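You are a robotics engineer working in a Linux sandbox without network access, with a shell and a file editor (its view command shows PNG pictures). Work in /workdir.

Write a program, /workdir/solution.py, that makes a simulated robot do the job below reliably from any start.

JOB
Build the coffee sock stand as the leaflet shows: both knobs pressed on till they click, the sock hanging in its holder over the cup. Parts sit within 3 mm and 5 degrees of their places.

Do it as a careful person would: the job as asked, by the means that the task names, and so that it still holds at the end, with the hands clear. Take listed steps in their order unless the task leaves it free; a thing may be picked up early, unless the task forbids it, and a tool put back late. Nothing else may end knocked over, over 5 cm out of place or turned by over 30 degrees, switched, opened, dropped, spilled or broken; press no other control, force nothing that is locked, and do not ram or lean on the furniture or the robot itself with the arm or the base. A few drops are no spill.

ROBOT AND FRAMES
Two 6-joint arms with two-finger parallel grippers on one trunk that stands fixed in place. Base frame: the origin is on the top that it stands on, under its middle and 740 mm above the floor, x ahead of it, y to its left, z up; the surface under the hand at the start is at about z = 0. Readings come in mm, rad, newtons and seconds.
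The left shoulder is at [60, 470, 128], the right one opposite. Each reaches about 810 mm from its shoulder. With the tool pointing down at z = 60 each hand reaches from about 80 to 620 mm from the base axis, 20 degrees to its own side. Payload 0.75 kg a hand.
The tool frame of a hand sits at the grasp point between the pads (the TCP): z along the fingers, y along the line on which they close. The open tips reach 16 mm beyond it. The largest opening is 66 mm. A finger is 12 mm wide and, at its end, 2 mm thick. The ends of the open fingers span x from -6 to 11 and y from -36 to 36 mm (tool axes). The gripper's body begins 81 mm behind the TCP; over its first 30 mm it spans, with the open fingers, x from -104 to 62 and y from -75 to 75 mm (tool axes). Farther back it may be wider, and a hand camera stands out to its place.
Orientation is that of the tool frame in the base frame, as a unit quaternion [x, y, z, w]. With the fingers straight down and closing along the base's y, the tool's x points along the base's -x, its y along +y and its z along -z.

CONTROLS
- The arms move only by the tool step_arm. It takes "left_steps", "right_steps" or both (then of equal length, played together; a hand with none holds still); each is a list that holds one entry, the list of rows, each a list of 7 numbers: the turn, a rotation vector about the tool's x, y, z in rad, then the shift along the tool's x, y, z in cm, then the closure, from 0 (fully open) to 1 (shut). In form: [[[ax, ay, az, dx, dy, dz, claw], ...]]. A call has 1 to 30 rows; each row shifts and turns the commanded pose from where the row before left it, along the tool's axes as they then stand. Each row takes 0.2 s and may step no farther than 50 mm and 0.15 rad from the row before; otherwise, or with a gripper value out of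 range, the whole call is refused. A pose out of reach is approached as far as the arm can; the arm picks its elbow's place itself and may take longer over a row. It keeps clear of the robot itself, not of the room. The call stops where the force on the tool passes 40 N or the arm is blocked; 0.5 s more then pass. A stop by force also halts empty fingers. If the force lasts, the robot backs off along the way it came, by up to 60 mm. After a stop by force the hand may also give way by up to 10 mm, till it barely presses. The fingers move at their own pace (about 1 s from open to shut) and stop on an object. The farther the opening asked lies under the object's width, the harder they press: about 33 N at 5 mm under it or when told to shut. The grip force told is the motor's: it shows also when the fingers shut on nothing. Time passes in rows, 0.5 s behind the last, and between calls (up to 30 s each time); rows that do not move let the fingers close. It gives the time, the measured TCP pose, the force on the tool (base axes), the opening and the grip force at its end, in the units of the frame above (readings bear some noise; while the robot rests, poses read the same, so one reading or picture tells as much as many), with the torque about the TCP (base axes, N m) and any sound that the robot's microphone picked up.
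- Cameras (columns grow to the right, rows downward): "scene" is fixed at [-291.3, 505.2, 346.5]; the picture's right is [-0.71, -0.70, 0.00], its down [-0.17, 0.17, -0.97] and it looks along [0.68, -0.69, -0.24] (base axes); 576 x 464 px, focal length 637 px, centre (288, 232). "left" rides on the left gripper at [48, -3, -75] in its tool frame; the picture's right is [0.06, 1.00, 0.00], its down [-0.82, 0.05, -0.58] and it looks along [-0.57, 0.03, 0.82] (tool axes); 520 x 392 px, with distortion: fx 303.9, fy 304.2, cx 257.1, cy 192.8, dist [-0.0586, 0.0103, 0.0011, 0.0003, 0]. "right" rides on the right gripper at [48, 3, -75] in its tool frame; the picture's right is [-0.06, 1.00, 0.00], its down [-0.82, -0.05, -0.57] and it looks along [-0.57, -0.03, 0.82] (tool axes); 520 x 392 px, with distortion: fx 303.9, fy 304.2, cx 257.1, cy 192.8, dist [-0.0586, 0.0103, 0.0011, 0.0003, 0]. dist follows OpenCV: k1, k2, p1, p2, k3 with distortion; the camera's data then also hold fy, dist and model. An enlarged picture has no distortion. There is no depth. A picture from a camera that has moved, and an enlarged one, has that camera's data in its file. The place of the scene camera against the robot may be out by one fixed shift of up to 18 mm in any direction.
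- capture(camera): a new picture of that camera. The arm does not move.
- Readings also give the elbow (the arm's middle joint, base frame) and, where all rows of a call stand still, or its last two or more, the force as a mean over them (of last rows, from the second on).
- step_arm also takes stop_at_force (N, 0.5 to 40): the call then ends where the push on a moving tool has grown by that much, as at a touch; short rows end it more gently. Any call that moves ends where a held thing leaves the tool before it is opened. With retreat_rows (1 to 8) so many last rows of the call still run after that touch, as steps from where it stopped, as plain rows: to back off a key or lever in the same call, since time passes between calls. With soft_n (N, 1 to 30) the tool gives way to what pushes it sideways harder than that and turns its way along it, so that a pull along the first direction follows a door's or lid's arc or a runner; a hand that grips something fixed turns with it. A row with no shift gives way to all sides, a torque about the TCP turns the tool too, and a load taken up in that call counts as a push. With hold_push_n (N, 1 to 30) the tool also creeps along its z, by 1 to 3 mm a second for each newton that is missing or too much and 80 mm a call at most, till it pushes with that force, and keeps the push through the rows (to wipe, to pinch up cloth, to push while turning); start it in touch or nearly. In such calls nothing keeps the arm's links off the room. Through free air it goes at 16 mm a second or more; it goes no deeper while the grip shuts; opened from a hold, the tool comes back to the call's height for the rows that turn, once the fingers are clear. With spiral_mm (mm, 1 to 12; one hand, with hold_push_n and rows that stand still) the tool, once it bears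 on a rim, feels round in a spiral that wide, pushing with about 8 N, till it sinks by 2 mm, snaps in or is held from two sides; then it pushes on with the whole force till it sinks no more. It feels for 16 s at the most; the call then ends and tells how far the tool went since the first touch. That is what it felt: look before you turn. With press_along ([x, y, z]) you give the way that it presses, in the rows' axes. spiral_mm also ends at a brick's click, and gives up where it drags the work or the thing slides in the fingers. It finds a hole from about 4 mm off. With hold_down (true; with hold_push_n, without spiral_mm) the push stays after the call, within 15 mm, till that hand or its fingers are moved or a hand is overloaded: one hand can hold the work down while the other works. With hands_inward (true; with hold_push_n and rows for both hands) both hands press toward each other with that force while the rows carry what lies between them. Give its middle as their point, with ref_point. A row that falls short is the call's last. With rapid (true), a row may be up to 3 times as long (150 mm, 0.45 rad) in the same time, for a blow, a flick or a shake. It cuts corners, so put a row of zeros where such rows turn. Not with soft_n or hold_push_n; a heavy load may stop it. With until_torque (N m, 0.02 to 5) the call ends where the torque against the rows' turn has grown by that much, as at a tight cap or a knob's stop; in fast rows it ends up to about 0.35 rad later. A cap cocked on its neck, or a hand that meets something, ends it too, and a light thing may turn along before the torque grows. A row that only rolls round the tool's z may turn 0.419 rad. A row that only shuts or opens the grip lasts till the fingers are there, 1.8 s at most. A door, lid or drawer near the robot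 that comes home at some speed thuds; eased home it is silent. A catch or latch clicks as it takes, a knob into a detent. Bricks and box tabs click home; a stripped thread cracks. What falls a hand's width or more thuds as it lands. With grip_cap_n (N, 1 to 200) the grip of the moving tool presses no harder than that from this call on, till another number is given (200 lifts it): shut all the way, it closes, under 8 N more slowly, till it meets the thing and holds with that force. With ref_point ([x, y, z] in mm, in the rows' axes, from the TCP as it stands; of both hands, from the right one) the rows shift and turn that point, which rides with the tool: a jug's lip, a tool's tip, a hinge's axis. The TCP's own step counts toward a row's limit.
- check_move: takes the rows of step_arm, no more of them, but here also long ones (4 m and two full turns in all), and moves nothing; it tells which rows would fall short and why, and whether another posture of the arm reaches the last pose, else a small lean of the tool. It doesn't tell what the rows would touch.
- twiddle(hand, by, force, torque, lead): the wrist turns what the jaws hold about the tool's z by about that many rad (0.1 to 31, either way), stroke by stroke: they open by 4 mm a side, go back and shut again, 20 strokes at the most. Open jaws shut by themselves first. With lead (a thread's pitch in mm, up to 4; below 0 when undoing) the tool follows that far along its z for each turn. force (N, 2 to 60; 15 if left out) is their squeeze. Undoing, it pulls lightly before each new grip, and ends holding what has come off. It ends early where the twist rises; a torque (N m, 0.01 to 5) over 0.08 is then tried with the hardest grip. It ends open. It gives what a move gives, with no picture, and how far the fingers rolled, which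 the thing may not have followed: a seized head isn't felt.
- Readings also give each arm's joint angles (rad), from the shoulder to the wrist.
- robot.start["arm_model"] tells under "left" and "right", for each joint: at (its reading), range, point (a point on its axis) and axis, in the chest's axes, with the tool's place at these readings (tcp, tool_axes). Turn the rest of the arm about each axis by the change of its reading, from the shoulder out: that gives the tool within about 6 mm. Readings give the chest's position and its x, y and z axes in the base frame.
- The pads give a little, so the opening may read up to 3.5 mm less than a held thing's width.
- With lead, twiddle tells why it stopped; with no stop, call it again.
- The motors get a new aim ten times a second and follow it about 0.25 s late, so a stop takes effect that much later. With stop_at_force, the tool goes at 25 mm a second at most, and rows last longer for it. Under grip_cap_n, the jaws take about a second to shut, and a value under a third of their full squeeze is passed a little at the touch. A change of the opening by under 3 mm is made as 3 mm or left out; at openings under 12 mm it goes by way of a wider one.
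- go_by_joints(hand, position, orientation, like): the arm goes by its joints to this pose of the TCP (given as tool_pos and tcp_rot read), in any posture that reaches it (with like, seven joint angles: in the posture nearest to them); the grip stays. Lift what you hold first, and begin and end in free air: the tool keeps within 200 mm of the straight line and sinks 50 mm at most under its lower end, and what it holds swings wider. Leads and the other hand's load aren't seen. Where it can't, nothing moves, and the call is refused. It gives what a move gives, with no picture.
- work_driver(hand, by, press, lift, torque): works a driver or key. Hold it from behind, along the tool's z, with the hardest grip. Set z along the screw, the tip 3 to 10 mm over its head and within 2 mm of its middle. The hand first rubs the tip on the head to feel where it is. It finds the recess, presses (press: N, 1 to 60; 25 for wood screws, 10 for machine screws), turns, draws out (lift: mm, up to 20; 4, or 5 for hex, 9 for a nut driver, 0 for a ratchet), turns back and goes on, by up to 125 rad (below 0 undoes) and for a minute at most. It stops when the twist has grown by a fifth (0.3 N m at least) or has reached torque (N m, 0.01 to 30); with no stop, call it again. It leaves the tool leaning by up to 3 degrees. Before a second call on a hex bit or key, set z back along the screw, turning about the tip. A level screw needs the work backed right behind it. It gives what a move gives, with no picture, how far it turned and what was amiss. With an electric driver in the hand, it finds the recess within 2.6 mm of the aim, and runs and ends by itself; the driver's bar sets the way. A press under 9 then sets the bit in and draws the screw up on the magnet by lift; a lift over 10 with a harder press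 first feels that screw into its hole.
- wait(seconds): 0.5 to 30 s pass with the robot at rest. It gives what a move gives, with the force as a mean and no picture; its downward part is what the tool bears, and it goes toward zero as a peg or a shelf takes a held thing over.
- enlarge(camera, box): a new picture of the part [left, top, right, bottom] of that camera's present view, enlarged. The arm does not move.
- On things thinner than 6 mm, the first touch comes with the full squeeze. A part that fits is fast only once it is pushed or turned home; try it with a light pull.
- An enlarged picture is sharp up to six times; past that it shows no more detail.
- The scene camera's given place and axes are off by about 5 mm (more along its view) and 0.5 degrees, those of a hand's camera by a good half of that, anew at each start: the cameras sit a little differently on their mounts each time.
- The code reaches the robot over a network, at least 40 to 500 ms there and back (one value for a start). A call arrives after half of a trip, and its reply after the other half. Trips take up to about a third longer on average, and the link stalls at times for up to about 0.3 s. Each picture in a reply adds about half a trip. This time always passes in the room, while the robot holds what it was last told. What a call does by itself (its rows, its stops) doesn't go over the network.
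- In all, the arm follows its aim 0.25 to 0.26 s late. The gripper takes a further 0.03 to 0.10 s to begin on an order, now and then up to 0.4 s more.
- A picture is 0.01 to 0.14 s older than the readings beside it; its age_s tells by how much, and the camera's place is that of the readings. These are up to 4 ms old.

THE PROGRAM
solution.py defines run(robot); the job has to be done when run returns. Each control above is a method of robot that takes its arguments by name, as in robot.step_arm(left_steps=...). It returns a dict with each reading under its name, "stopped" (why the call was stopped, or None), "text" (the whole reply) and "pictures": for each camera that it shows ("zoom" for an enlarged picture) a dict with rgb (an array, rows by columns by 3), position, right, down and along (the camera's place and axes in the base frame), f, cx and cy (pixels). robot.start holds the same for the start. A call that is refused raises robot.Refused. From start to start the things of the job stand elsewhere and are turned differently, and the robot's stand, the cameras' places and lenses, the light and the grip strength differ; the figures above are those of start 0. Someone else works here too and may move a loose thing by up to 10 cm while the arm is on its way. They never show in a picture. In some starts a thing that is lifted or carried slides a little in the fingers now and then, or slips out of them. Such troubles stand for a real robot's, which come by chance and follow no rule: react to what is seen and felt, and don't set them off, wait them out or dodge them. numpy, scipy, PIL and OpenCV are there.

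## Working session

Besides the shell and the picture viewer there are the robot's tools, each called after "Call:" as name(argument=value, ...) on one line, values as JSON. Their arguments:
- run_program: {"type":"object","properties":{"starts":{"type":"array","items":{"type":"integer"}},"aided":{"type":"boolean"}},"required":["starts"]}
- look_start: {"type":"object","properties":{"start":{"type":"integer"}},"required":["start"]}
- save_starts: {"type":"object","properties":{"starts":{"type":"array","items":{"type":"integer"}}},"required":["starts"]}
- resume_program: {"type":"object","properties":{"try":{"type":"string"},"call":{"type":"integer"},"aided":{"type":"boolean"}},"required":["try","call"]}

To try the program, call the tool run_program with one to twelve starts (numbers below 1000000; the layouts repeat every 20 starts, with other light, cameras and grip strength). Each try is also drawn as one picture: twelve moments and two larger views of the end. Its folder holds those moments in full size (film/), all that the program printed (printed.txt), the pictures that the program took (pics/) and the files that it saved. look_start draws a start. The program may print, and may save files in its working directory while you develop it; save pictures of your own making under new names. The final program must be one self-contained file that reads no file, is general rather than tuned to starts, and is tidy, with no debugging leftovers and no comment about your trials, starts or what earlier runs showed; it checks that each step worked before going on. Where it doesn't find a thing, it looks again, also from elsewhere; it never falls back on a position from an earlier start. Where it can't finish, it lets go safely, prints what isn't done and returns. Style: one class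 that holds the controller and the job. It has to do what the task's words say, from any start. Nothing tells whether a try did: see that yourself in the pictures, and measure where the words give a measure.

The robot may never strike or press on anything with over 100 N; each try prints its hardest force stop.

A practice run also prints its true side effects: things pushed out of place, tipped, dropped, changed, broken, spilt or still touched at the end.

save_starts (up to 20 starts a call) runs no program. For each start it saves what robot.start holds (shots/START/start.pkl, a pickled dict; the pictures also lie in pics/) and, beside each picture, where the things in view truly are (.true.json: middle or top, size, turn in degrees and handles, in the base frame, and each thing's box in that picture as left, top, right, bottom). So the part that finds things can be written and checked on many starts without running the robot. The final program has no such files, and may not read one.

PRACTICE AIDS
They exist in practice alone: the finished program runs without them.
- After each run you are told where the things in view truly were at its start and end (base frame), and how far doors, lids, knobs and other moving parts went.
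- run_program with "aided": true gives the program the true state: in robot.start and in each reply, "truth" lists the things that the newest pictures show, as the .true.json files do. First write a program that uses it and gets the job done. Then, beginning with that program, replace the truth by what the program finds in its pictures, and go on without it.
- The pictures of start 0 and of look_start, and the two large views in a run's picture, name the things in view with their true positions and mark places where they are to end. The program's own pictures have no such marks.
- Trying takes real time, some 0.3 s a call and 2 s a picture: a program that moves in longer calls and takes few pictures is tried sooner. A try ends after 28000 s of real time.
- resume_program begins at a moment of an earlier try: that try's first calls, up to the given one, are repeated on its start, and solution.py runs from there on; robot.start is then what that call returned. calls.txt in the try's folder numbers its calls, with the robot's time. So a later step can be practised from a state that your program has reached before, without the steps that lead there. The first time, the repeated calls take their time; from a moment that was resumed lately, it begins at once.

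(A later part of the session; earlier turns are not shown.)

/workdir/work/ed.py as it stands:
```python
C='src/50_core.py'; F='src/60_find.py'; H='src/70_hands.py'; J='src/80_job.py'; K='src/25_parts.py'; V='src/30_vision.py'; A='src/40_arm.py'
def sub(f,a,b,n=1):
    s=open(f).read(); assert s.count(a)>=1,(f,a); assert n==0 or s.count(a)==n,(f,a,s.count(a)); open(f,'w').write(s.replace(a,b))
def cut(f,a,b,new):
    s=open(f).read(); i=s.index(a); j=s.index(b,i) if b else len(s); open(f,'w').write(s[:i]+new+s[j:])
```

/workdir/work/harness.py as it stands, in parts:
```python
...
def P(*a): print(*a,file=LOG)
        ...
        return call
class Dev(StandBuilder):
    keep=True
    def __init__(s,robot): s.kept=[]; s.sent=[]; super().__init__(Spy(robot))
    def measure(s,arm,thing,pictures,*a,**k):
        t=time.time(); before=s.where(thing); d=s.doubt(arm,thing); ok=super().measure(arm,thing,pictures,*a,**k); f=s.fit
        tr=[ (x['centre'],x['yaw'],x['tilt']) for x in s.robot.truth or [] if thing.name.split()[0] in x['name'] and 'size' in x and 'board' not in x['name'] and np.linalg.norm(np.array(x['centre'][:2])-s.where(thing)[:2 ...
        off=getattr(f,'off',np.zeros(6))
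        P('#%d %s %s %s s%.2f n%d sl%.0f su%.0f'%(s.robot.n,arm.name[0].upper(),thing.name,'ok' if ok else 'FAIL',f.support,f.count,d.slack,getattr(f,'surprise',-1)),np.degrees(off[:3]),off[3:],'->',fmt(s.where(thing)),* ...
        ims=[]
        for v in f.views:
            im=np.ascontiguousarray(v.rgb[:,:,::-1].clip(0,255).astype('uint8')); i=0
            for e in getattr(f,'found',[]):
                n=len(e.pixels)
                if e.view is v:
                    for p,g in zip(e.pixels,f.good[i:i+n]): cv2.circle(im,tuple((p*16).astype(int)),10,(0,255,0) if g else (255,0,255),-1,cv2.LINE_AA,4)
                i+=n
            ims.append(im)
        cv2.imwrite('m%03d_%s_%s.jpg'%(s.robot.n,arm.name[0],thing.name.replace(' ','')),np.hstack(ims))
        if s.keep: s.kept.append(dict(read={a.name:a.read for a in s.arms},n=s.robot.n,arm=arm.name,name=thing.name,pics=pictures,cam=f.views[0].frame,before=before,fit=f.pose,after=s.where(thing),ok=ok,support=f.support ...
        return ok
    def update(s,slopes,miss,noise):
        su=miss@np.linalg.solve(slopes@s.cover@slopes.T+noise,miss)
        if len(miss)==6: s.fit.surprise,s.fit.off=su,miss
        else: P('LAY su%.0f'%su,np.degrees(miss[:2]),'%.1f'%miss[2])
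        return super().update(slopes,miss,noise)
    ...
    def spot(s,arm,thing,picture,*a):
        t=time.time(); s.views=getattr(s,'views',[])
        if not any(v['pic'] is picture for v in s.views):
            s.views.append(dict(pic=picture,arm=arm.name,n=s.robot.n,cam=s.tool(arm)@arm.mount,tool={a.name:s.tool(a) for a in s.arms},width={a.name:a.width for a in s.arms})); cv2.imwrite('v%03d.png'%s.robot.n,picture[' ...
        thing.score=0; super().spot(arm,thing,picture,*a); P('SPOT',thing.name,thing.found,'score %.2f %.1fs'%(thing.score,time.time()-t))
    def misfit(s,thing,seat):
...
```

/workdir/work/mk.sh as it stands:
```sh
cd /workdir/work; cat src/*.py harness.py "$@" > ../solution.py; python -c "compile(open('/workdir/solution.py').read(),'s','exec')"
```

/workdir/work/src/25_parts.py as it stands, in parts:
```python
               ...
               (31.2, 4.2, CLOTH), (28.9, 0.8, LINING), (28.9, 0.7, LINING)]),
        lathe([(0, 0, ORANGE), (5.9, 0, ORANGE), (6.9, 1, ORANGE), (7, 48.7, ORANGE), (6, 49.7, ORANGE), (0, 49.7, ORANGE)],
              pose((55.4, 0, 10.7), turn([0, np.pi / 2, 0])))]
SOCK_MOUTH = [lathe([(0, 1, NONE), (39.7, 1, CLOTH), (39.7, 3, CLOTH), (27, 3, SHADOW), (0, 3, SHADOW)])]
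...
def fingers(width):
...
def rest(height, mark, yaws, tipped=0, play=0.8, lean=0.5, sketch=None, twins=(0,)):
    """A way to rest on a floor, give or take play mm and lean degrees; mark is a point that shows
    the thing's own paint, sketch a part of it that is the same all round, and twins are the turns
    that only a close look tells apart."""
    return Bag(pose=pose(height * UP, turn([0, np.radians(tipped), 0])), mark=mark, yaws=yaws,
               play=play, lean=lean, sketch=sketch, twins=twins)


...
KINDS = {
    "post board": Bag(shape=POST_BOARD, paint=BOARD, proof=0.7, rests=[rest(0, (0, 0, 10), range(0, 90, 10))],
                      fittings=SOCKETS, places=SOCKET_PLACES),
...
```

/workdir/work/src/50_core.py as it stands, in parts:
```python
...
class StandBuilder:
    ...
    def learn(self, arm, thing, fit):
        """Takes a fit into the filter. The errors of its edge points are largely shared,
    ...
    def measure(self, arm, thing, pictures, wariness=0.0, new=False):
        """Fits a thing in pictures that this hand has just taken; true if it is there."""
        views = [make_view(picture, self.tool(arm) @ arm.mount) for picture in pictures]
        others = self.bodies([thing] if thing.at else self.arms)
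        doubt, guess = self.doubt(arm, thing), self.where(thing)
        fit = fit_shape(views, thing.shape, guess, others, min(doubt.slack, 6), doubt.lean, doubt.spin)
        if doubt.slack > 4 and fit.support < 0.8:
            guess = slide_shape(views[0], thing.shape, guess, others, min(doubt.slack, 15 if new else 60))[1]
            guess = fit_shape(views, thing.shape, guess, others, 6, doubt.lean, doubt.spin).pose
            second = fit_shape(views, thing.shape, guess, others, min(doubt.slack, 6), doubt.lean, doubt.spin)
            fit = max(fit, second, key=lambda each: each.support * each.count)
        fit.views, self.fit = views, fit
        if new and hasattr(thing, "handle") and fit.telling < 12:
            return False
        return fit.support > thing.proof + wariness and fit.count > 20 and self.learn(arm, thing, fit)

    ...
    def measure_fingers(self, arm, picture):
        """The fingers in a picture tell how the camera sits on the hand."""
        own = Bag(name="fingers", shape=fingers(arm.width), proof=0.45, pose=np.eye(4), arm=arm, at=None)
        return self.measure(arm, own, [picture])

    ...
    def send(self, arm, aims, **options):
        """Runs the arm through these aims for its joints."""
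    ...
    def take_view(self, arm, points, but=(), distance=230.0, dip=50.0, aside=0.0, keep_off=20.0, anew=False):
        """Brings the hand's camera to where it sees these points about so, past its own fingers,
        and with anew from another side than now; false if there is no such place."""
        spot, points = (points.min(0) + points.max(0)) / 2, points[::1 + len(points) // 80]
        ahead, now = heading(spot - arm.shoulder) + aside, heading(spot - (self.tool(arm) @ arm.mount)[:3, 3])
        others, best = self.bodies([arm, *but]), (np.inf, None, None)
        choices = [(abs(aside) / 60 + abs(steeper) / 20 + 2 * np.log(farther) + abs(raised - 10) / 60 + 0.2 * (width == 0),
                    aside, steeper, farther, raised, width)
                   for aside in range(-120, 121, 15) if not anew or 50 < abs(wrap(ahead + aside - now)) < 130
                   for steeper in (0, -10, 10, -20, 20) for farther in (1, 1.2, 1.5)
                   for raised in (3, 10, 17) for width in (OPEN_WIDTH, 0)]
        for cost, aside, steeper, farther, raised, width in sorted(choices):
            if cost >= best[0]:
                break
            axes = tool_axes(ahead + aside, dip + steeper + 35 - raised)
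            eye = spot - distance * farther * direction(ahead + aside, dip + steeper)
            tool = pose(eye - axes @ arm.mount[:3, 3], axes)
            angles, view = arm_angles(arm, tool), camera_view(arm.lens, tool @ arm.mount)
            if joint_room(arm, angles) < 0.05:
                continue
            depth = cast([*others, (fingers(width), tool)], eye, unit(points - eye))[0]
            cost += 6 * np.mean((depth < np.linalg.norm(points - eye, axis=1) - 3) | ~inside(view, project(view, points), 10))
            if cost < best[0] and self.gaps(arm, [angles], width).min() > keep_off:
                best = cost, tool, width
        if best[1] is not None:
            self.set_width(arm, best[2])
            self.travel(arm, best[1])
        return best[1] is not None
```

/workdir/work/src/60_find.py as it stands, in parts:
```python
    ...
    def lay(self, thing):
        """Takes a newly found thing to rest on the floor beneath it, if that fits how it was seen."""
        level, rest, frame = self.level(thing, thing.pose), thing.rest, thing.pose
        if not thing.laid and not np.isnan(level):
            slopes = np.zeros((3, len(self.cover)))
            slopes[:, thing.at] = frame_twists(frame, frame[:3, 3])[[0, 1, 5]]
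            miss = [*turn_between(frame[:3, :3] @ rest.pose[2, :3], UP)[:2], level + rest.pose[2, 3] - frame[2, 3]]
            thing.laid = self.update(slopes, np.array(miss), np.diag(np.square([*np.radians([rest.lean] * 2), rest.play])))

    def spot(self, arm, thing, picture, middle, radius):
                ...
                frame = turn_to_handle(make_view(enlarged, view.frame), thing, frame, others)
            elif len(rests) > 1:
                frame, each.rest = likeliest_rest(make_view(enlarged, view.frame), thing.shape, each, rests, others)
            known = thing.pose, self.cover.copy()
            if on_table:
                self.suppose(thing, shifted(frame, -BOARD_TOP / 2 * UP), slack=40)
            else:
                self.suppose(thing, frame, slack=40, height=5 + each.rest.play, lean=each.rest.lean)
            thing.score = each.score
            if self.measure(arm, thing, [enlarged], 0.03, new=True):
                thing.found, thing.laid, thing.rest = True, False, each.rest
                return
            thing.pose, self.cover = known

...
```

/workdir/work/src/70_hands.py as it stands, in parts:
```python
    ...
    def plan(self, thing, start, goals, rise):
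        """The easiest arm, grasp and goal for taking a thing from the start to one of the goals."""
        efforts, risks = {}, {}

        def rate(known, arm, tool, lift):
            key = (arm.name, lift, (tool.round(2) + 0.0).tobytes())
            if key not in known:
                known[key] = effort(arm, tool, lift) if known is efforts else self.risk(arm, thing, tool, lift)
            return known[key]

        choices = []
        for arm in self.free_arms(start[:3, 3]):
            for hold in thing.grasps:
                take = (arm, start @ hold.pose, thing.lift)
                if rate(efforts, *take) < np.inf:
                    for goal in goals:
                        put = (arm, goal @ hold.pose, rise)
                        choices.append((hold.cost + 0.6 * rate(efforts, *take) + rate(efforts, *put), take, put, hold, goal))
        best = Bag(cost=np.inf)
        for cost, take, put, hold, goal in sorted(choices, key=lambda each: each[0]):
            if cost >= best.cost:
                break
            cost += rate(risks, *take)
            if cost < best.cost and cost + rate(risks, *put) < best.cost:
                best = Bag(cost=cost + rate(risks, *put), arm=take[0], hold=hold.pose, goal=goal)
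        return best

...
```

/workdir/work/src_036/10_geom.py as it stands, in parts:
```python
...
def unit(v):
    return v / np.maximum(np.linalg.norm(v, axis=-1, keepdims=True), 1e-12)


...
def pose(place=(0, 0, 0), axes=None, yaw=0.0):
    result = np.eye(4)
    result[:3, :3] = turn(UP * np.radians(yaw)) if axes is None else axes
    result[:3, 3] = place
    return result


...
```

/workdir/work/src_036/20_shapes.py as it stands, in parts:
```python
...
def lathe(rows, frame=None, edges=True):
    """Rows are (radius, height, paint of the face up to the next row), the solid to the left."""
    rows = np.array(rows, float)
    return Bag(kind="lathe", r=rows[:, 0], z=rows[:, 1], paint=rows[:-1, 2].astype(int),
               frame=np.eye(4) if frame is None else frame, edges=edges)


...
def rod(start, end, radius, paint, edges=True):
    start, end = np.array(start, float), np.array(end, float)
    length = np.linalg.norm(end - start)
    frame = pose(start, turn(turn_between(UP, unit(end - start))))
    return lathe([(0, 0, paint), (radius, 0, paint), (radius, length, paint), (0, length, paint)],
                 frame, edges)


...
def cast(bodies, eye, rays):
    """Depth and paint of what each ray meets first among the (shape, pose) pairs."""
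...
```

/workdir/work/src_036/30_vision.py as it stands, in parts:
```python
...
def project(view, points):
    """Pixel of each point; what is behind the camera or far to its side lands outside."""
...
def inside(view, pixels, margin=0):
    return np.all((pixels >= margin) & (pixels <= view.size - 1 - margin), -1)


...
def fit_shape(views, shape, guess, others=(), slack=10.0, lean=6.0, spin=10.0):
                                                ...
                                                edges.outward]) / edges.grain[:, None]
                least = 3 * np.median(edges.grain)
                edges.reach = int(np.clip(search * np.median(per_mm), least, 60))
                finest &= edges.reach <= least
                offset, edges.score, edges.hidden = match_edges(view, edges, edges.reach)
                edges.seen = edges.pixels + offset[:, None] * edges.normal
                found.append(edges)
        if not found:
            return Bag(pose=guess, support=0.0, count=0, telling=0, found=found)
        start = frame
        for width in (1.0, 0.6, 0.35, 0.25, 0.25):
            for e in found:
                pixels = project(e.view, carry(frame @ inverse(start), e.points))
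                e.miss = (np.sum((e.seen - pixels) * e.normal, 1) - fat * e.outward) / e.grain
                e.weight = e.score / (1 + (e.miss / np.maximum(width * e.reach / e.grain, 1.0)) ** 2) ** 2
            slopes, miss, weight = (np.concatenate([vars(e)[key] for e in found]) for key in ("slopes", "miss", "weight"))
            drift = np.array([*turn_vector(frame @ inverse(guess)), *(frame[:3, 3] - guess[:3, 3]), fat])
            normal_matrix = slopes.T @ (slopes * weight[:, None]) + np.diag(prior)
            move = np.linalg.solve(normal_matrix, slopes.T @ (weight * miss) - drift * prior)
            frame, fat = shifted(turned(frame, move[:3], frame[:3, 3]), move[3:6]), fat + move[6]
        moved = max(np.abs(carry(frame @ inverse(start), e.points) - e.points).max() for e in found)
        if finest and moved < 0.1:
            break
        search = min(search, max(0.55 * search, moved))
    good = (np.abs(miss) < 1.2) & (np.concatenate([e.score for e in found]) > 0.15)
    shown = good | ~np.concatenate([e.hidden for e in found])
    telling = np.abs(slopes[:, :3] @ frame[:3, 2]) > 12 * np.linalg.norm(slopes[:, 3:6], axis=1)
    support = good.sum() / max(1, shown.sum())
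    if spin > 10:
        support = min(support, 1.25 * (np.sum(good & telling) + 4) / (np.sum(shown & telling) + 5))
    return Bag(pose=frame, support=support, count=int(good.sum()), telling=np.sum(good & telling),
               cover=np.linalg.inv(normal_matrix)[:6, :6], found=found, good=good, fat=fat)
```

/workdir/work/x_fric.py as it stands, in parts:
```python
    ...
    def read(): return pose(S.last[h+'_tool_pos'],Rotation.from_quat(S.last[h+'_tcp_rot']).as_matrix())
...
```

```bash
cd /workdir/work; cat src/10_geom.py src/20_shapes.py src/40_arm.py
```

```text
from itertools import combinations, islice
from types import SimpleNamespace as Bag

import cv2
import numpy as np
from scipy.linalg import block_diag
from scipy.spatial.transform import Rotation

# ---------------------------------------------------------------------------
# Poses: 4 x 4 matrices, in mm
# ---------------------------------------------------------------------------

UP = np.array([0.0, 0.0, 1.0])


def unit(v):
    return v / np.maximum(np.linalg.norm(v, axis=-1, keepdims=True), 1e-12)


def turn(vector):
    return cv2.Rodrigues(np.asarray(vector, float))[0]


def turn_vector(matrix):
    return Rotation.from_matrix(matrix[:3, :3]).as_rotvec()


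def pose(place=(0, 0, 0), axes=None, yaw=0.0):
    result = np.eye(4)
    result[:3, :3] = turn(UP * np.radians(yaw)) if axes is None else axes
    result[:3, 3] = place
    return result


def inverse(frame):
    return pose(-frame[:3, :3].T @ frame[:3, 3], frame[:3, :3].T)


def carry(frame, points):
    return np.asarray(points, float) @ frame[:3, :3].T + frame[:3, 3]


def shifted(frame, shift):
    return pose(frame[:3, 3] + shift, frame[:3, :3])


def turned(frame, vector, pivot):
    spin = turn(vector)
    return pose(pivot + spin @ (frame[:3, 3] - pivot), spin @ frame[:3, :3])


def wrap(degrees, period=360.0):
    return (degrees + period / 2) % period - period / 2


def heading(vector):
    return np.degrees(np.arctan2(vector[1], vector[0]))


def yaw_of(frame):
    return heading(frame[:3, 0])


def tilt_of(frame):
    return np.degrees(np.arccos(np.clip(frame[2, 2], -1, 1)))


def turn_between(a, b):
    """The shortest turn that takes direction a to direction b."""
    axis = np.cross(a, b)
    return unit(axis) * np.arctan2(np.linalg.norm(axis), a @ b)


def upright(frame):
    return turned(frame, turn_between(frame[:3, 2], UP), frame[:3, 3])


def around(points, radius):
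    return (np.reshape(points, (-1, 1, 3)) + radius * np.vstack([np.eye(3), -np.eye(3)])).reshape(-1, 3)


def direction(azimuth, dip=0.0):
    a, d = np.radians([azimuth, dip])
    return np.array([np.cos(a) * np.cos(d), np.sin(a) * np.cos(d), -np.sin(d)])


def tool_axes(azimuth, dip):
    """Fingers pointing along the azimuth and dipping so far, closing level."""
    y, z = direction(azimuth + 90), direction(azimuth, dip)
    return np.column_stack([np.cross(y, z), y, z])


# ---------------------------------------------------------------------------
# Shapes: unions of turned profiles and drilled blocks, with a paint on each face
# ---------------------------------------------------------------------------

(NONE, ORANGE, BLUE, YELLOW, BROWN, SIDE, DARK, RED, CLOTH, ENAMEL, LINING, STEEL, BOARD,
 BLACK, TAN, GREY, SHADOW, SHEEN, GLARE) = range(19)


def lathe(rows, frame=None, edges=True):
    """Rows are (radius, height, paint of the face up to the next row), the solid to the left."""
    rows = np.array(rows, float)
    return Bag(kind="lathe", r=rows[:, 0], z=rows[:, 1], paint=rows[:-1, 2].astype(int),
               frame=np.eye(4) if frame is None else frame, edges=edges)


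def block(low, high, paints, holes=(), edges=True, taper=None):
    """Paints are those of the faces across x, y and z; holes are (x, y, radius).
    With taper, the top face spans that ((x, y), (x, y)) instead."""
    ends = np.array([low, high], float)
    spans = (ends, ends if taper is None else np.array(taper, float))
    corners = np.array([[[(spans[k][i, 0], spans[k][j, 1], ends[k, 2]) for k in (0, 1)]
                         for j in (0, 1)] for i in (0, 1)])
    faces = np.array([np.take(corners, side, axis) for axis in range(3) for side in (0, 1)])
    middles = faces.mean((1, 2))
    normals = unit(np.cross(faces[:, 1, 1] - faces[:, 0, 0], faces[:, 1, 0] - faces[:, 0, 1]))
    normals *= np.sign(np.sum(normals * (middles - middles.mean(0)), 1))[:, None]
    return Bag(kind="block", corners=corners, normals=normals, levels=np.sum(normals * middles, 1),
               paint=np.repeat(np.broadcast_to(paints, 3), 2), holes=holes, frame=np.eye(4), edges=edges)


def rod(start, end, radius, paint, edges=True):
    start, end = np.array(start, float), np.array(end, float)
    length = np.linalg.norm(end - start)
    frame = pose(start, turn(turn_between(UP, unit(end - start))))
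    return lathe([(0, 0, paint), (radius, 0, paint), (radius, length, paint), (0, length, paint)],
                 frame, edges)


def cast_lathe(part, eye, rays):
    r0, r1, z0, z1 = part.r[:-1], part.r[1:], part.z[:-1], part.z[1:]
    flat = np.abs(z1 - z0) < 1e-6
    slope = (r1 - r0) / np.where(flat, 1, z1 - z0)
    dx, dy, dz = rays[:, 0:1], rays[:, 1:2], rays[:, 2:3] + 1e-12
    at_eye = r0 + slope * (eye[2] - z0)
    a = dx * dx + dy * dy - (slope * dz) ** 2 + 1e-12
    b = eye[0] * dx + eye[1] * dy - at_eye * slope * dz
    square = b * b - a * (eye[0] ** 2 + eye[1] ** 2 - at_eye ** 2)
    root = np.sqrt(np.maximum(square, 0))
    depth = (z0 - eye[2]) / dz
    out = np.hypot(eye[0] + depth * dx, eye[1] + depth * dy)
    depth = np.where(flat & (depth > 0) & ((out - r0) * (out - r1) <= 0), depth, np.inf)
    for t in ((-b - root) / a, (-b + root) / a):
        z = eye[2] + t * dz
        hit = ~flat & (square > 0) & (t > 0) & ((z - z0) * (z - z1) <= 0)
        depth = np.where(hit, np.minimum(depth, t), depth)
    return depth.min(1), part.paint[depth.argmin(1)]


def cast_block(part, eye, rays):
    slope = rays @ part.normals.T + 1e-12
    t = (part.levels - part.normals @ eye) / slope
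    near = np.where(slope < 0, t, -1e6)
    depth, face = near.max(1), near.argmax(1)
    hit = (depth < np.where(slope > 0, t, np.inf).min(1)) & (depth > 0)
    spot = eye + depth[:, None] * rays
    for x, y, radius in part.holes:
        hit &= np.hypot(spot[:, 0] - x, spot[:, 1] - y) > radius
    return np.where(hit, depth, np.inf), part.paint[face]


def cast(bodies, eye, rays):
    """Depth and paint of what each ray meets first among the (shape, pose) pairs."""
    depth, paint = np.full(len(rays), np.inf), np.full(len(rays), NONE)
    for shape, frame in bodies:
        for part in shape:
            back = inverse(frame @ part.frame)
            caster = cast_lathe if part.kind == "lathe" else cast_block
            d, p = caster(part, carry(back, eye), rays @ back[:3, :3].T)
            nearer = d < depth
            depth, paint = np.where(nearer, d, depth), np.where(nearer, p, paint)
    return depth, paint


def lathe_edges(part, eye, gap):
    points, tangents = [], []
    faces = unit(np.column_stack([np.diff(part.z), -np.diff(part.r)]))
    away, bearing = np.hypot(eye[0], eye[1]), np.arctan2(eye[1], eye[0])
    for i, (r, z) in enumerate(zip(part.r, part.z)):
        if r < 0.5:
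            continue
        angle = np.linspace(0, 2 * np.pi, int(np.clip(2 * np.pi * r / gap, 16, 160)), False)
        beside = [j for j in (i - 1, i) if 0 <= j < len(faces)]
        facing = np.array([faces[j, 0] * (away * np.cos(angle - bearing) - r)
                           + faces[j, 1] * (eye[2] - z) > 0 for j in beside])
        if len(beside) == 2:
            painted = part.paint[i - 1] != part.paint[i]
            angle = angle[facing.any(0) if painted else facing[0] != facing[1]]
        points.append(np.column_stack([r * np.cos(angle), r * np.sin(angle), z + 0 * angle]))
        tangents.append(np.column_stack([-np.sin(angle), np.cos(angle), 0 * angle]))
    for j, (out, up) in enumerate(faces):
        length = np.hypot(part.r[j + 1] - part.r[j], part.z[j + 1] - part.z[j])
        cosine = (out * part.r[j] - up * (eye[2] - part.z[j])) / (out * away + 1e-9)
        if out < 0.05 or abs(cosine) >= 1 or length < 1:
            continue
        count = int(np.ceil(length / gap))
        share = (np.arange(count)[:, None] + 0.5) / count
        for angle in bearing + np.arccos(cosine) * np.array([-1, 1]):
            a, b = (np.array([part.r[k] * np.cos(angle), part.r[k] * np.sin(angle), part.z[k]])
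                    for k in (j, j + 1))
            points.append(a + share * (b - a))
            tangents.append(np.tile(unit(b - a), (count, 1)))
    return np.vstack(points), np.vstack(tangents)


def block_edges(part, eye, gap):
    points, tangents = [np.zeros((0, 3))], [np.zeros((0, 3))]
    facing = (part.normals @ eye > part.levels).reshape(3, 2)
    for axis, u, v in ((0, 1, 2), (1, 2, 0), (2, 0, 1)):
        for i, j in ((0, 0), (0, 1), (1, 0), (1, 1)):
            if facing[u, i] or facing[v, j]:
                a, b = part.corners.transpose(u, v, axis, 3)[i, j]
                count = int(np.ceil(np.linalg.norm(b - a) / (1.5 * gap)))
                points.append(np.linspace(a, b, 2 * count + 1)[1::2])
                tangents.append(np.tile(unit(b - a), (count, 1)))
    return np.vstack(points), np.vstack(tangents)


def shape_edges(shape, frame, eye, gap):
    """Points and tangents on the outlines and paint borders of a shape, as seen from the eye."""
    points, tangents = [], []
    for part in shape:
        if part.edges:
            place = frame @ part.frame
            finder = lathe_edges if part.kind == "lathe" else block_edges
            p, t = finder(part, carry(inverse(place), eye), gap)
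            points.append(carry(place, p))
            tangents.append(t @ place[:3, :3].T)
    return np.vstack(points), np.vstack(tangents)


def skin(shape, gap=12.0):
    """Points spread over the surface of a shape."""
    points = []
    for part in shape:
        if part.kind == "block":
            shares = [np.linspace(0, 1, 2 + int(size // gap)) for size in np.ptp(part.corners, axis=(0, 1, 2))]
            grid = np.stack(np.meshgrid(*shares), -1).reshape(-1, 3)
            grid = grid[np.any(grid % 1 == 0, 1)]
            local = np.einsum("ni,nj,nk,ijkc->nc", *(np.column_stack([1 - g, g]) for g in grid.T), part.corners)
        else:
            along = np.cumsum([0, *np.hypot(np.diff(part.r), np.diff(part.z))])
            stops = np.linspace(0, along[-1], 2 + int(along[-1] // (gap / 2)))
            local = np.array([(r * np.cos(a), r * np.sin(a), z)
                              for r, z in zip(np.interp(stops, along, part.r), np.interp(stops, along, part.z))
                              for a in np.linspace(0, 2 * np.pi, 1 + int(2 * np.pi * r // gap), False) + z])
        points.append(carry(part.frame, local))
    return np.vstack(points)


def distances(shape, frame, points):
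    """How far each point at least is from a shape; a turned part counts as its enclosing tube."""
    nearest = np.full(len(points), np.inf)
    for part in shape:
        local = carry(inverse(frame @ part.frame), points)
        if part.kind == "block":
            away = (part.normals @ local.T - part.levels[:, None]).max(0)
        else:
            r, z = np.hypot(local[:, 0], local[:, 1]), local[:, 2]
            away = np.max([r - part.r.max(), (part.r.min() or -np.inf) - r,
                           z - part.z.max(), part.z.min() - z], 0)
        nearest = np.minimum(nearest, away)
    return nearest


# ---------------------------------------------------------------------------
# The arms. Angles: waist, shoulder, elbow, forearm roll, wrist pitch, hand roll
# ---------------------------------------------------------------------------

HANDS = ("left", "right")
JOINTS = [0, 1, 3, 4, 5, 6]     # the entries of the robot's joint lists that are in use
STAND_OFF = 60.0                # from where a hand goes straight for a thing, mm


def make_arm(start, hand):
    model = start["arm_model"][hand]
    chest = pose(start["chest position"], np.transpose(start["chest axes"]))
    points = carry(chest, np.array(model["point"])[JOINTS])
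    tool = chest @ pose(model["tcp"], np.transpose(model["tool_axes"]))
    arm = Bag(shoulder=points[1], upper=np.linalg.norm(points[2] - points[1]),
              fore=np.linalg.norm(points[4] - points[2]), hand=np.linalg.norm(tool[:3, 3] - points[4]))
    angles = arm_angles(arm, tool)
    sense = np.sign(np.sum(chain(arm, angles).axes * np.array(model["axis"])[JOINTS], 1))
    ends = angles + sense * (np.array(model["range"]).T - model["at"])[:, JOINTS]
    arm.low, arm.high = ends.min(0) + 0.1, ends.max(0) - 0.1
    arm.low[[2, 4]] = 0.2, 0.3      # neither the elbow nor the wrist is to straighten
    arm.name, arm.sense, arm.zero = hand, sense, angles - sense * np.array(model["at"])[JOINTS]
    return arm


def chain(arm, angles):
    """The tool's pose, and a point and the axis of each joint."""
    frame, place, points, axes = np.eye(3), arm.shoulder, [], []
    for angle, axis, length in zip(angles, (2, 1, 1, 0, 1, 0), (0, arm.upper, arm.fore, 0, arm.hand, 0)):
        points.append(place)
        axes.append(frame[:, axis])
        frame = frame @ turn(np.eye(3)[axis] * angle)
        place = place + length * frame[:, 0]
    return Bag(tool=pose(place, frame[:, ::-1] * [-1, 1, 1]), points=np.array(points), axes=np.array(axes))


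def arm_angles(arm, tool):
    """The angles that give this tool pose, elbow up; beyond reach the elbow is straight."""
    wrist = tool[:3, 3] - arm.hand * tool[:3, 2] - arm.shoulder
    waist = np.arctan2(wrist[1], wrist[0])
    bend = np.arccos(np.clip((wrist @ wrist - arm.upper ** 2 - arm.fore ** 2) / (2 * arm.upper * arm.fore), -1, 1))
    lift = (np.arctan2(wrist[2], np.hypot(wrist[0], wrist[1]))
            + np.arctan2(arm.fore * np.sin(bend), arm.upper + arm.fore * np.cos(bend)))
    rest = (turn(UP * waist) @ turn([0, bend - lift, 0])).T @ (tool[:3, 2::-1] * [1, 1, -1])
    return np.array([waist, -lift, bend, np.arctan2(rest[1, 0], -rest[2, 0]),
                     np.arccos(np.clip(rest[0, 0], -1, 1)), np.arctan2(rest[0, 1], rest[0, 2])])


def joint_room(arm, angles):
    """How far the joint that is nearest to its limit is from it; below 0 when out of reach."""
    return min(np.min(angles - arm.low), np.min(arm.high - angles))


def strain(arm, tool):
    """How awkward a tool pose is: joints near their limits, a stretched elbow, a twisted forearm."""
    angles = arm_angles(arm, tool)
    room = np.minimum(angles - arm.low, arm.high - angles)
    if room.min() < 0.03:
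        return np.inf
    return (3 * np.sum(np.maximum(1 - room / 0.3, 0) ** 2) + 4 * max(0.0, 1.2 - angles[2]) ** 2
            + 0.7 * angles[3] ** 2 + 0.05 * angles[5] ** 2)


def stops_at(tool, lift):
    """Where the tool halts when it takes or leaves a thing in this pose."""
    return [tool, shifted(tool, lift * UP), tool @ pose((0, 0, -STAND_OFF))]


def effort(arm, tool, lift):
    return sum(share * strain(arm, stop) for share, stop in zip((1, 0.2, 0.2), stops_at(tool, lift)))


def rows_through(poses, closure):
    """The rows of step_arm that lead from the first pose through the others."""
    steps = [inverse(a) @ b for a, b in zip(poses, poses[1:])]
    return [[*map(float, turn_vector(s)), *map(float, s[:3, 3] / 10), float(closure)] for s in steps]


def twists(axes, points, pivot):
    """Turn and shift at the pivot for a unit turn about each axis through its point."""
    return np.vstack([axes.T, np.cross(axes, pivot - points).T])


def frame_twists(frame, pivot):
    axes = frame[:3, :3]
    return np.hstack([twists(axes.T, frame[:3, 3], pivot), np.vstack([np.zeros((3, 3)), axes])])


def nudged(frame, change):
    return frame @ pose(change[3:], turn(change[:3]))


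LINK_RADII = np.repeat([50.0, 42.0, 38.0], [6, 12, 3])


def link_middles(joints):
    shoulder, elbow, wrist = joints.points[[1, 2, 4]]
    return np.vstack([np.linspace(shoulder, elbow, 6), np.linspace(elbow, wrist, 12),
                      np.linspace(wrist, wrist + 50 * joints.tool[:3, 2], 3)])


def links(joints):
    shoulder, elbow, wrist = joints.points[[1, 2, 4]]
    return [rod(shoulder, elbow, 45, GREY), rod(elbow, wrist + 25 * unit(wrist - elbow), 35, GREY),
            rod(wrist - 25 * joints.tool[:3, 2], wrist + 55 * joints.tool[:3, 2], 32, GREY)]


def shares(length, eased):
    """The shares of a way after each of its rows."""
    even = np.linspace(0, 1, 1 + max(1, int(np.ceil(length))))[1:]
    return (1 - np.cos(np.pi * even)) / 2 if eased else even


def line(start, goal, pace):
    shift, spin = goal[:3, 3] - start[:3, 3], turn_vector(goal @ inverse(start))
    length = max(np.linalg.norm(shift), 300 * np.linalg.norm(spin)) / pace
    return [pose(start[:3, 3] + s * shift, turn(s * spin) @ start[:3, :3]) for s in shares(length, True)]


def sweep(arm, stops, pace, eased=False):
    """Joint angles along straight lines between the stops, about pace mm apart at the tool."""
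    path = []
    for a, b in zip(stops, stops[1:]):
        tools = [chain(arm, angles).tool for angles in np.linspace(a, b, 6)]
        steps = [inverse(p) @ q for p, q in zip(tools, tools[1:])]
        longest = max(max(np.linalg.norm(s[:3, 3]), 310 * np.linalg.norm(turn_vector(s))) for s in steps)
        path += [a + s * (b - a) for s in shares(5 * longest / pace, eased)]
    return path


def ways(arm, start, end):
    """Ways between two postures, the short ones first: straight, raised, drawn in, and at random."""
    yield [start, end]
    detours = []
    for rise in (30, 60, 100, 160):
        for back in (0, 50, 120):
            stops = []
            for angles in (start, (start + end) / 2, end):
                tool = chain(arm, angles).tool
                shift = rise * UP - back * direction(np.degrees(angles[0]))
                stops.append(arm_angles(arm, shifted(tool, shift)))
            detours += [[stops[1]], [stops[0]], [stops[2]], [stops[0], stops[2]]]
    random = np.random.default_rng(0)
    detours += [[start + random.random() * (end - start) + random.normal(0, [0.25, 0.3, 0.3, 0.2, 0.3, 0.4])]
                for _ in range(60)]
    for stops in detours:
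        if min(joint_room(arm, angles) for angles in stops) > 0:
            yield [start, *stops, end]
```

```bash
cd /workdir/work; python - <<'E'
from ed import *
sub(C,'''        fit.views, self.fit = views, fit
''','')
sub(C,'Bag(name="fingers", shape=','Bag(shape=')
sub(F,'''            thing.score = each.score
''','')
sub(V,''', found=found, good=good, fat=fat)''',''', found=found)''')
h='harness.py'
sub(h,'''class Dev(StandBuilder):''','''FITS=[]; _fit_shape=fit_shape
def fit_shape(views,*a,**k):
    f=_fit_shape(views,*a,**k); f.views=views; FITS.append(f); del FITS[:-3]
    f.good=np.concatenate([(np.abs(e.miss)<1.2)&(e.score>0.15) for e in f.found]) if f.found else []
    return f
class Dev(StandBuilder):''')
sub(h,'''ok=super().measure(arm,thing,pictures,*a,**k); f=s.fit''','''FITS.clear(); ok=super().measure(arm,thing,pictures,*a,**k); f=max(FITS[0],FITS[-1],key=lambda e:e.support*e.count); vars(thing).setdefault('name','fingers')''')
sub(h,'''    def update(s,slopes,miss,noise):''','''    def learn(s,arm,thing,fit): s.fit=fit; return super().learn(arm,thing,fit)
    def update(s,slopes,miss,noise):''')
sub(h,'''thing.score=0; super().spot(arm,thing,picture,*a); P('SPOT',thing.name,thing.found,'score %.2f %.1fs'%(thing.score,time.time()-t))''','''super().spot(arm,thing,picture,*a); P('SPOT',thing.name,thing.found,'%.1fs'%(time.time()-t))''')
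E
grep -n "\.fit\b\|\.score" fake.py | head; awk 'length>120 {print FILENAME": "FNR": "length}' src/*.py; python -m pyflakes --version 2>&1 | head -1; grep -n "edges=\|edges)" src/*.py | grep -v "def \|match_edges\|visible"; grep -n "options" src/*.py
```

```text
src/25_parts.py: 42: 124
src/30_vision.py: 279: 122
src/50_core.py: 390: 123
src/50_core.py: 405: 126
src/60_find.py: 31: 123
src/70_hands.py: 28: 125
python3.13: No module named pyflakes
src/20_shapes.py:13:               frame=np.eye(4) if frame is None else frame, edges=edges)
src/20_shapes.py:28:               paint=np.repeat(np.broadcast_to(paints, 3), 2), holes=holes, frame=np.eye(4), edges=edges)
src/20_shapes.py:36:                 frame, edges)
src/25_parts.py:75:        roots.append(block((-28, a, -81), (28, b, -50), GREY, edges=False))
src/30_vision.py:270:                found.append(edges)
src/50_core.py:236:    def send(self, arm, aims, **options):
src/50_core.py:241:            self.note(self.robot.step_arm(**{f"{arm.name}_steps": [rows]}, **options))
```

```bash
cd /workdir/work; python - <<'E'
from ed import *
S='src/20_shapes.py'
sub(S,'def lathe(rows, frame=None, edges=True):','def lathe(rows, frame=None):')
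sub(S,'frame=np.eye(4) if frame is None else frame, edges=edges)','frame=np.eye(4) if frame is None else frame, edges=True)')
sub(S,'def rod(start, end, radius, paint, edges=True):','def rod(start, end, radius, paint):')
sub(S,'''(0, length, paint)],
                 frame, edges)''','''(0, length, paint)], frame)''')
sub(C,'def send(self, arm, aims, **options):','def send(self, arm, aims):')
sub(C,'[rows]}, **options))','[rows]}))')
sub(K,'''        lathe([(0, 0, ORANGE), (5.9, 0, ORANGE), (6.9, 1, ORANGE), (7, 48.7, ORANGE), (6, 49.7, ORANGE), (0, 49.7, ORANGE)],
              pose(''','''        lathe([(0, 0, ORANGE), (5.9, 0, ORANGE), (6.9, 1, ORANGE), (7, 48.7, ORANGE), (6, 49.7, ORANGE),
               (0, 49.7, ORANGE)], pose(''')
sub(V,'''            slopes, miss, weight = (np.concatenate([vars(e)[key] for e in found]) for key in ("slopes", "miss", "weight"))
''','''            slopes, miss, weight = map(np.concatenate, zip(*((e.slopes, e.miss, e.weight) for e in found)))
''')
sub(C,'''        choices = [(abs(aside) / 60 + abs(steeper) / 20 + 2 * np.log(farther) + abs(raised - 10) / 60 + 0.2 * (width == 0),
''','''        choices = [((abs(aside) + 3 * abs(steeper) + abs(raised - 10)) / 60 + 2 * np.log(farther) + 0.2 * (width == 0),
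''')
sub(C,'''            depth = cast([*others, (fingers(width), tool)], eye, unit(points - eye))[0]
            cost += 6 * np.mean((depth < np.linalg.norm(points - eye, axis=1) - 3) | ~inside(view, project(view, points), 10))
''','''            depth = cast([*others, (fingers(width), tool)], eye, unit(points - eye))[0]
            hidden = depth < np.linalg.norm(points - eye, axis=1) - 3
            cost += 6 * np.mean(hidden | ~inside(view, project(view, points), 10))
''')
sub(F,'''            thing.laid = self.update(slopes, np.array(miss), np.diag(np.square([*np.radians([rest.lean] * 2), rest.play])))
''','''            noise = np.diag(np.square([*np.radians([rest.lean] * 2), rest.play]))
            thing.laid = self.update(slopes, np.array(miss), noise)
''')
sub(H,'''                        choices.append((hold.cost + 0.6 * rate(efforts, *take) + rate(efforts, *put), take, put, hold, goal))
''','''                        cost = hold.cost + 0.6 * rate(efforts, *take) + rate(efforts, *put)
                        choices.append((cost, take, put, hold, goal))
''')
E
cat > unused.py <<'E'
import ast,glob,collections
src=''.join(open(f).read() for f in sorted(glob.glob('src/*.py'))); t=ast.parse(src)
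loads=collections.Counter(); stores={}
for n in ast.walk(t):
    if isinstance(n,ast.Name): (loads.update([n.id]) if isinstance(n.ctx,ast.Load) else stores.setdefault(n.id,n.lineno))
    if isinstance(n,ast.Attribute): (loads.update([n.attr]) if isinstance(n.ctx,ast.Load) else stores.setdefault(n.attr,n.lineno))
    if isinstance(n,(ast.FunctionDef,ast.ClassDef)): stores.setdefault(n.name,n.lineno)
    if isinstance(n,ast.Call) and getattr(n.func,'id','') in('Bag','dict'):
        for k in n.keywords:
            if k.arg: stores.setdefault(k.arg,n.lineno)
print([(k,v) for k,v in stores.items() if not loads[k]])
for f in ast.walk(t):
    if isinstance(f,ast.FunctionDef):
        L={n.id for n in ast.walk(f) if isinstance(n,ast.Name) and isinstance(n.ctx,ast.Load)}
        S={n.id for n in ast.walk(f) if isinstance(n,ast.Name) and not isinstance(n.ctx,ast.Load)}|{a.arg for a in f.args.args}
        u=S-L-{'_','self'}
        if u: print(f.name,u)
E
python unused.py; grep -n "edges=False\|, False)" fake.py | head; awk 'length>120 {print FILENAME": "FNR": "length}' src/*.py; sh mk.sh x_all.py; OMP_NUM_THREADS=1 timeout 500 python fake.py 14 2>&1 | tail -5; head -30 log.txt 2>/dev/null | cut -c1-150
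```

```text
[('run', 1929), ('__init__', 873), ('_', 656)]
The stand is built.
calls 538 time 492 base [ 234. -103.    0.] -161
  post [74.9  0.1 31. ] 25 0.0;  post [-75.    0.   30.9] -4 0.0;  knob [ 75.3   1.5 217. ] -79 0.0;  knob [-75.    1.6 217. ] -94 0.0;  cup [-0.  -0.9 30.2] 115 0.0;  holder [ -0.1   0.  206.9] 180 0.0;  sock [ -0.5  -0.4 218.5] 115 0.0;
```

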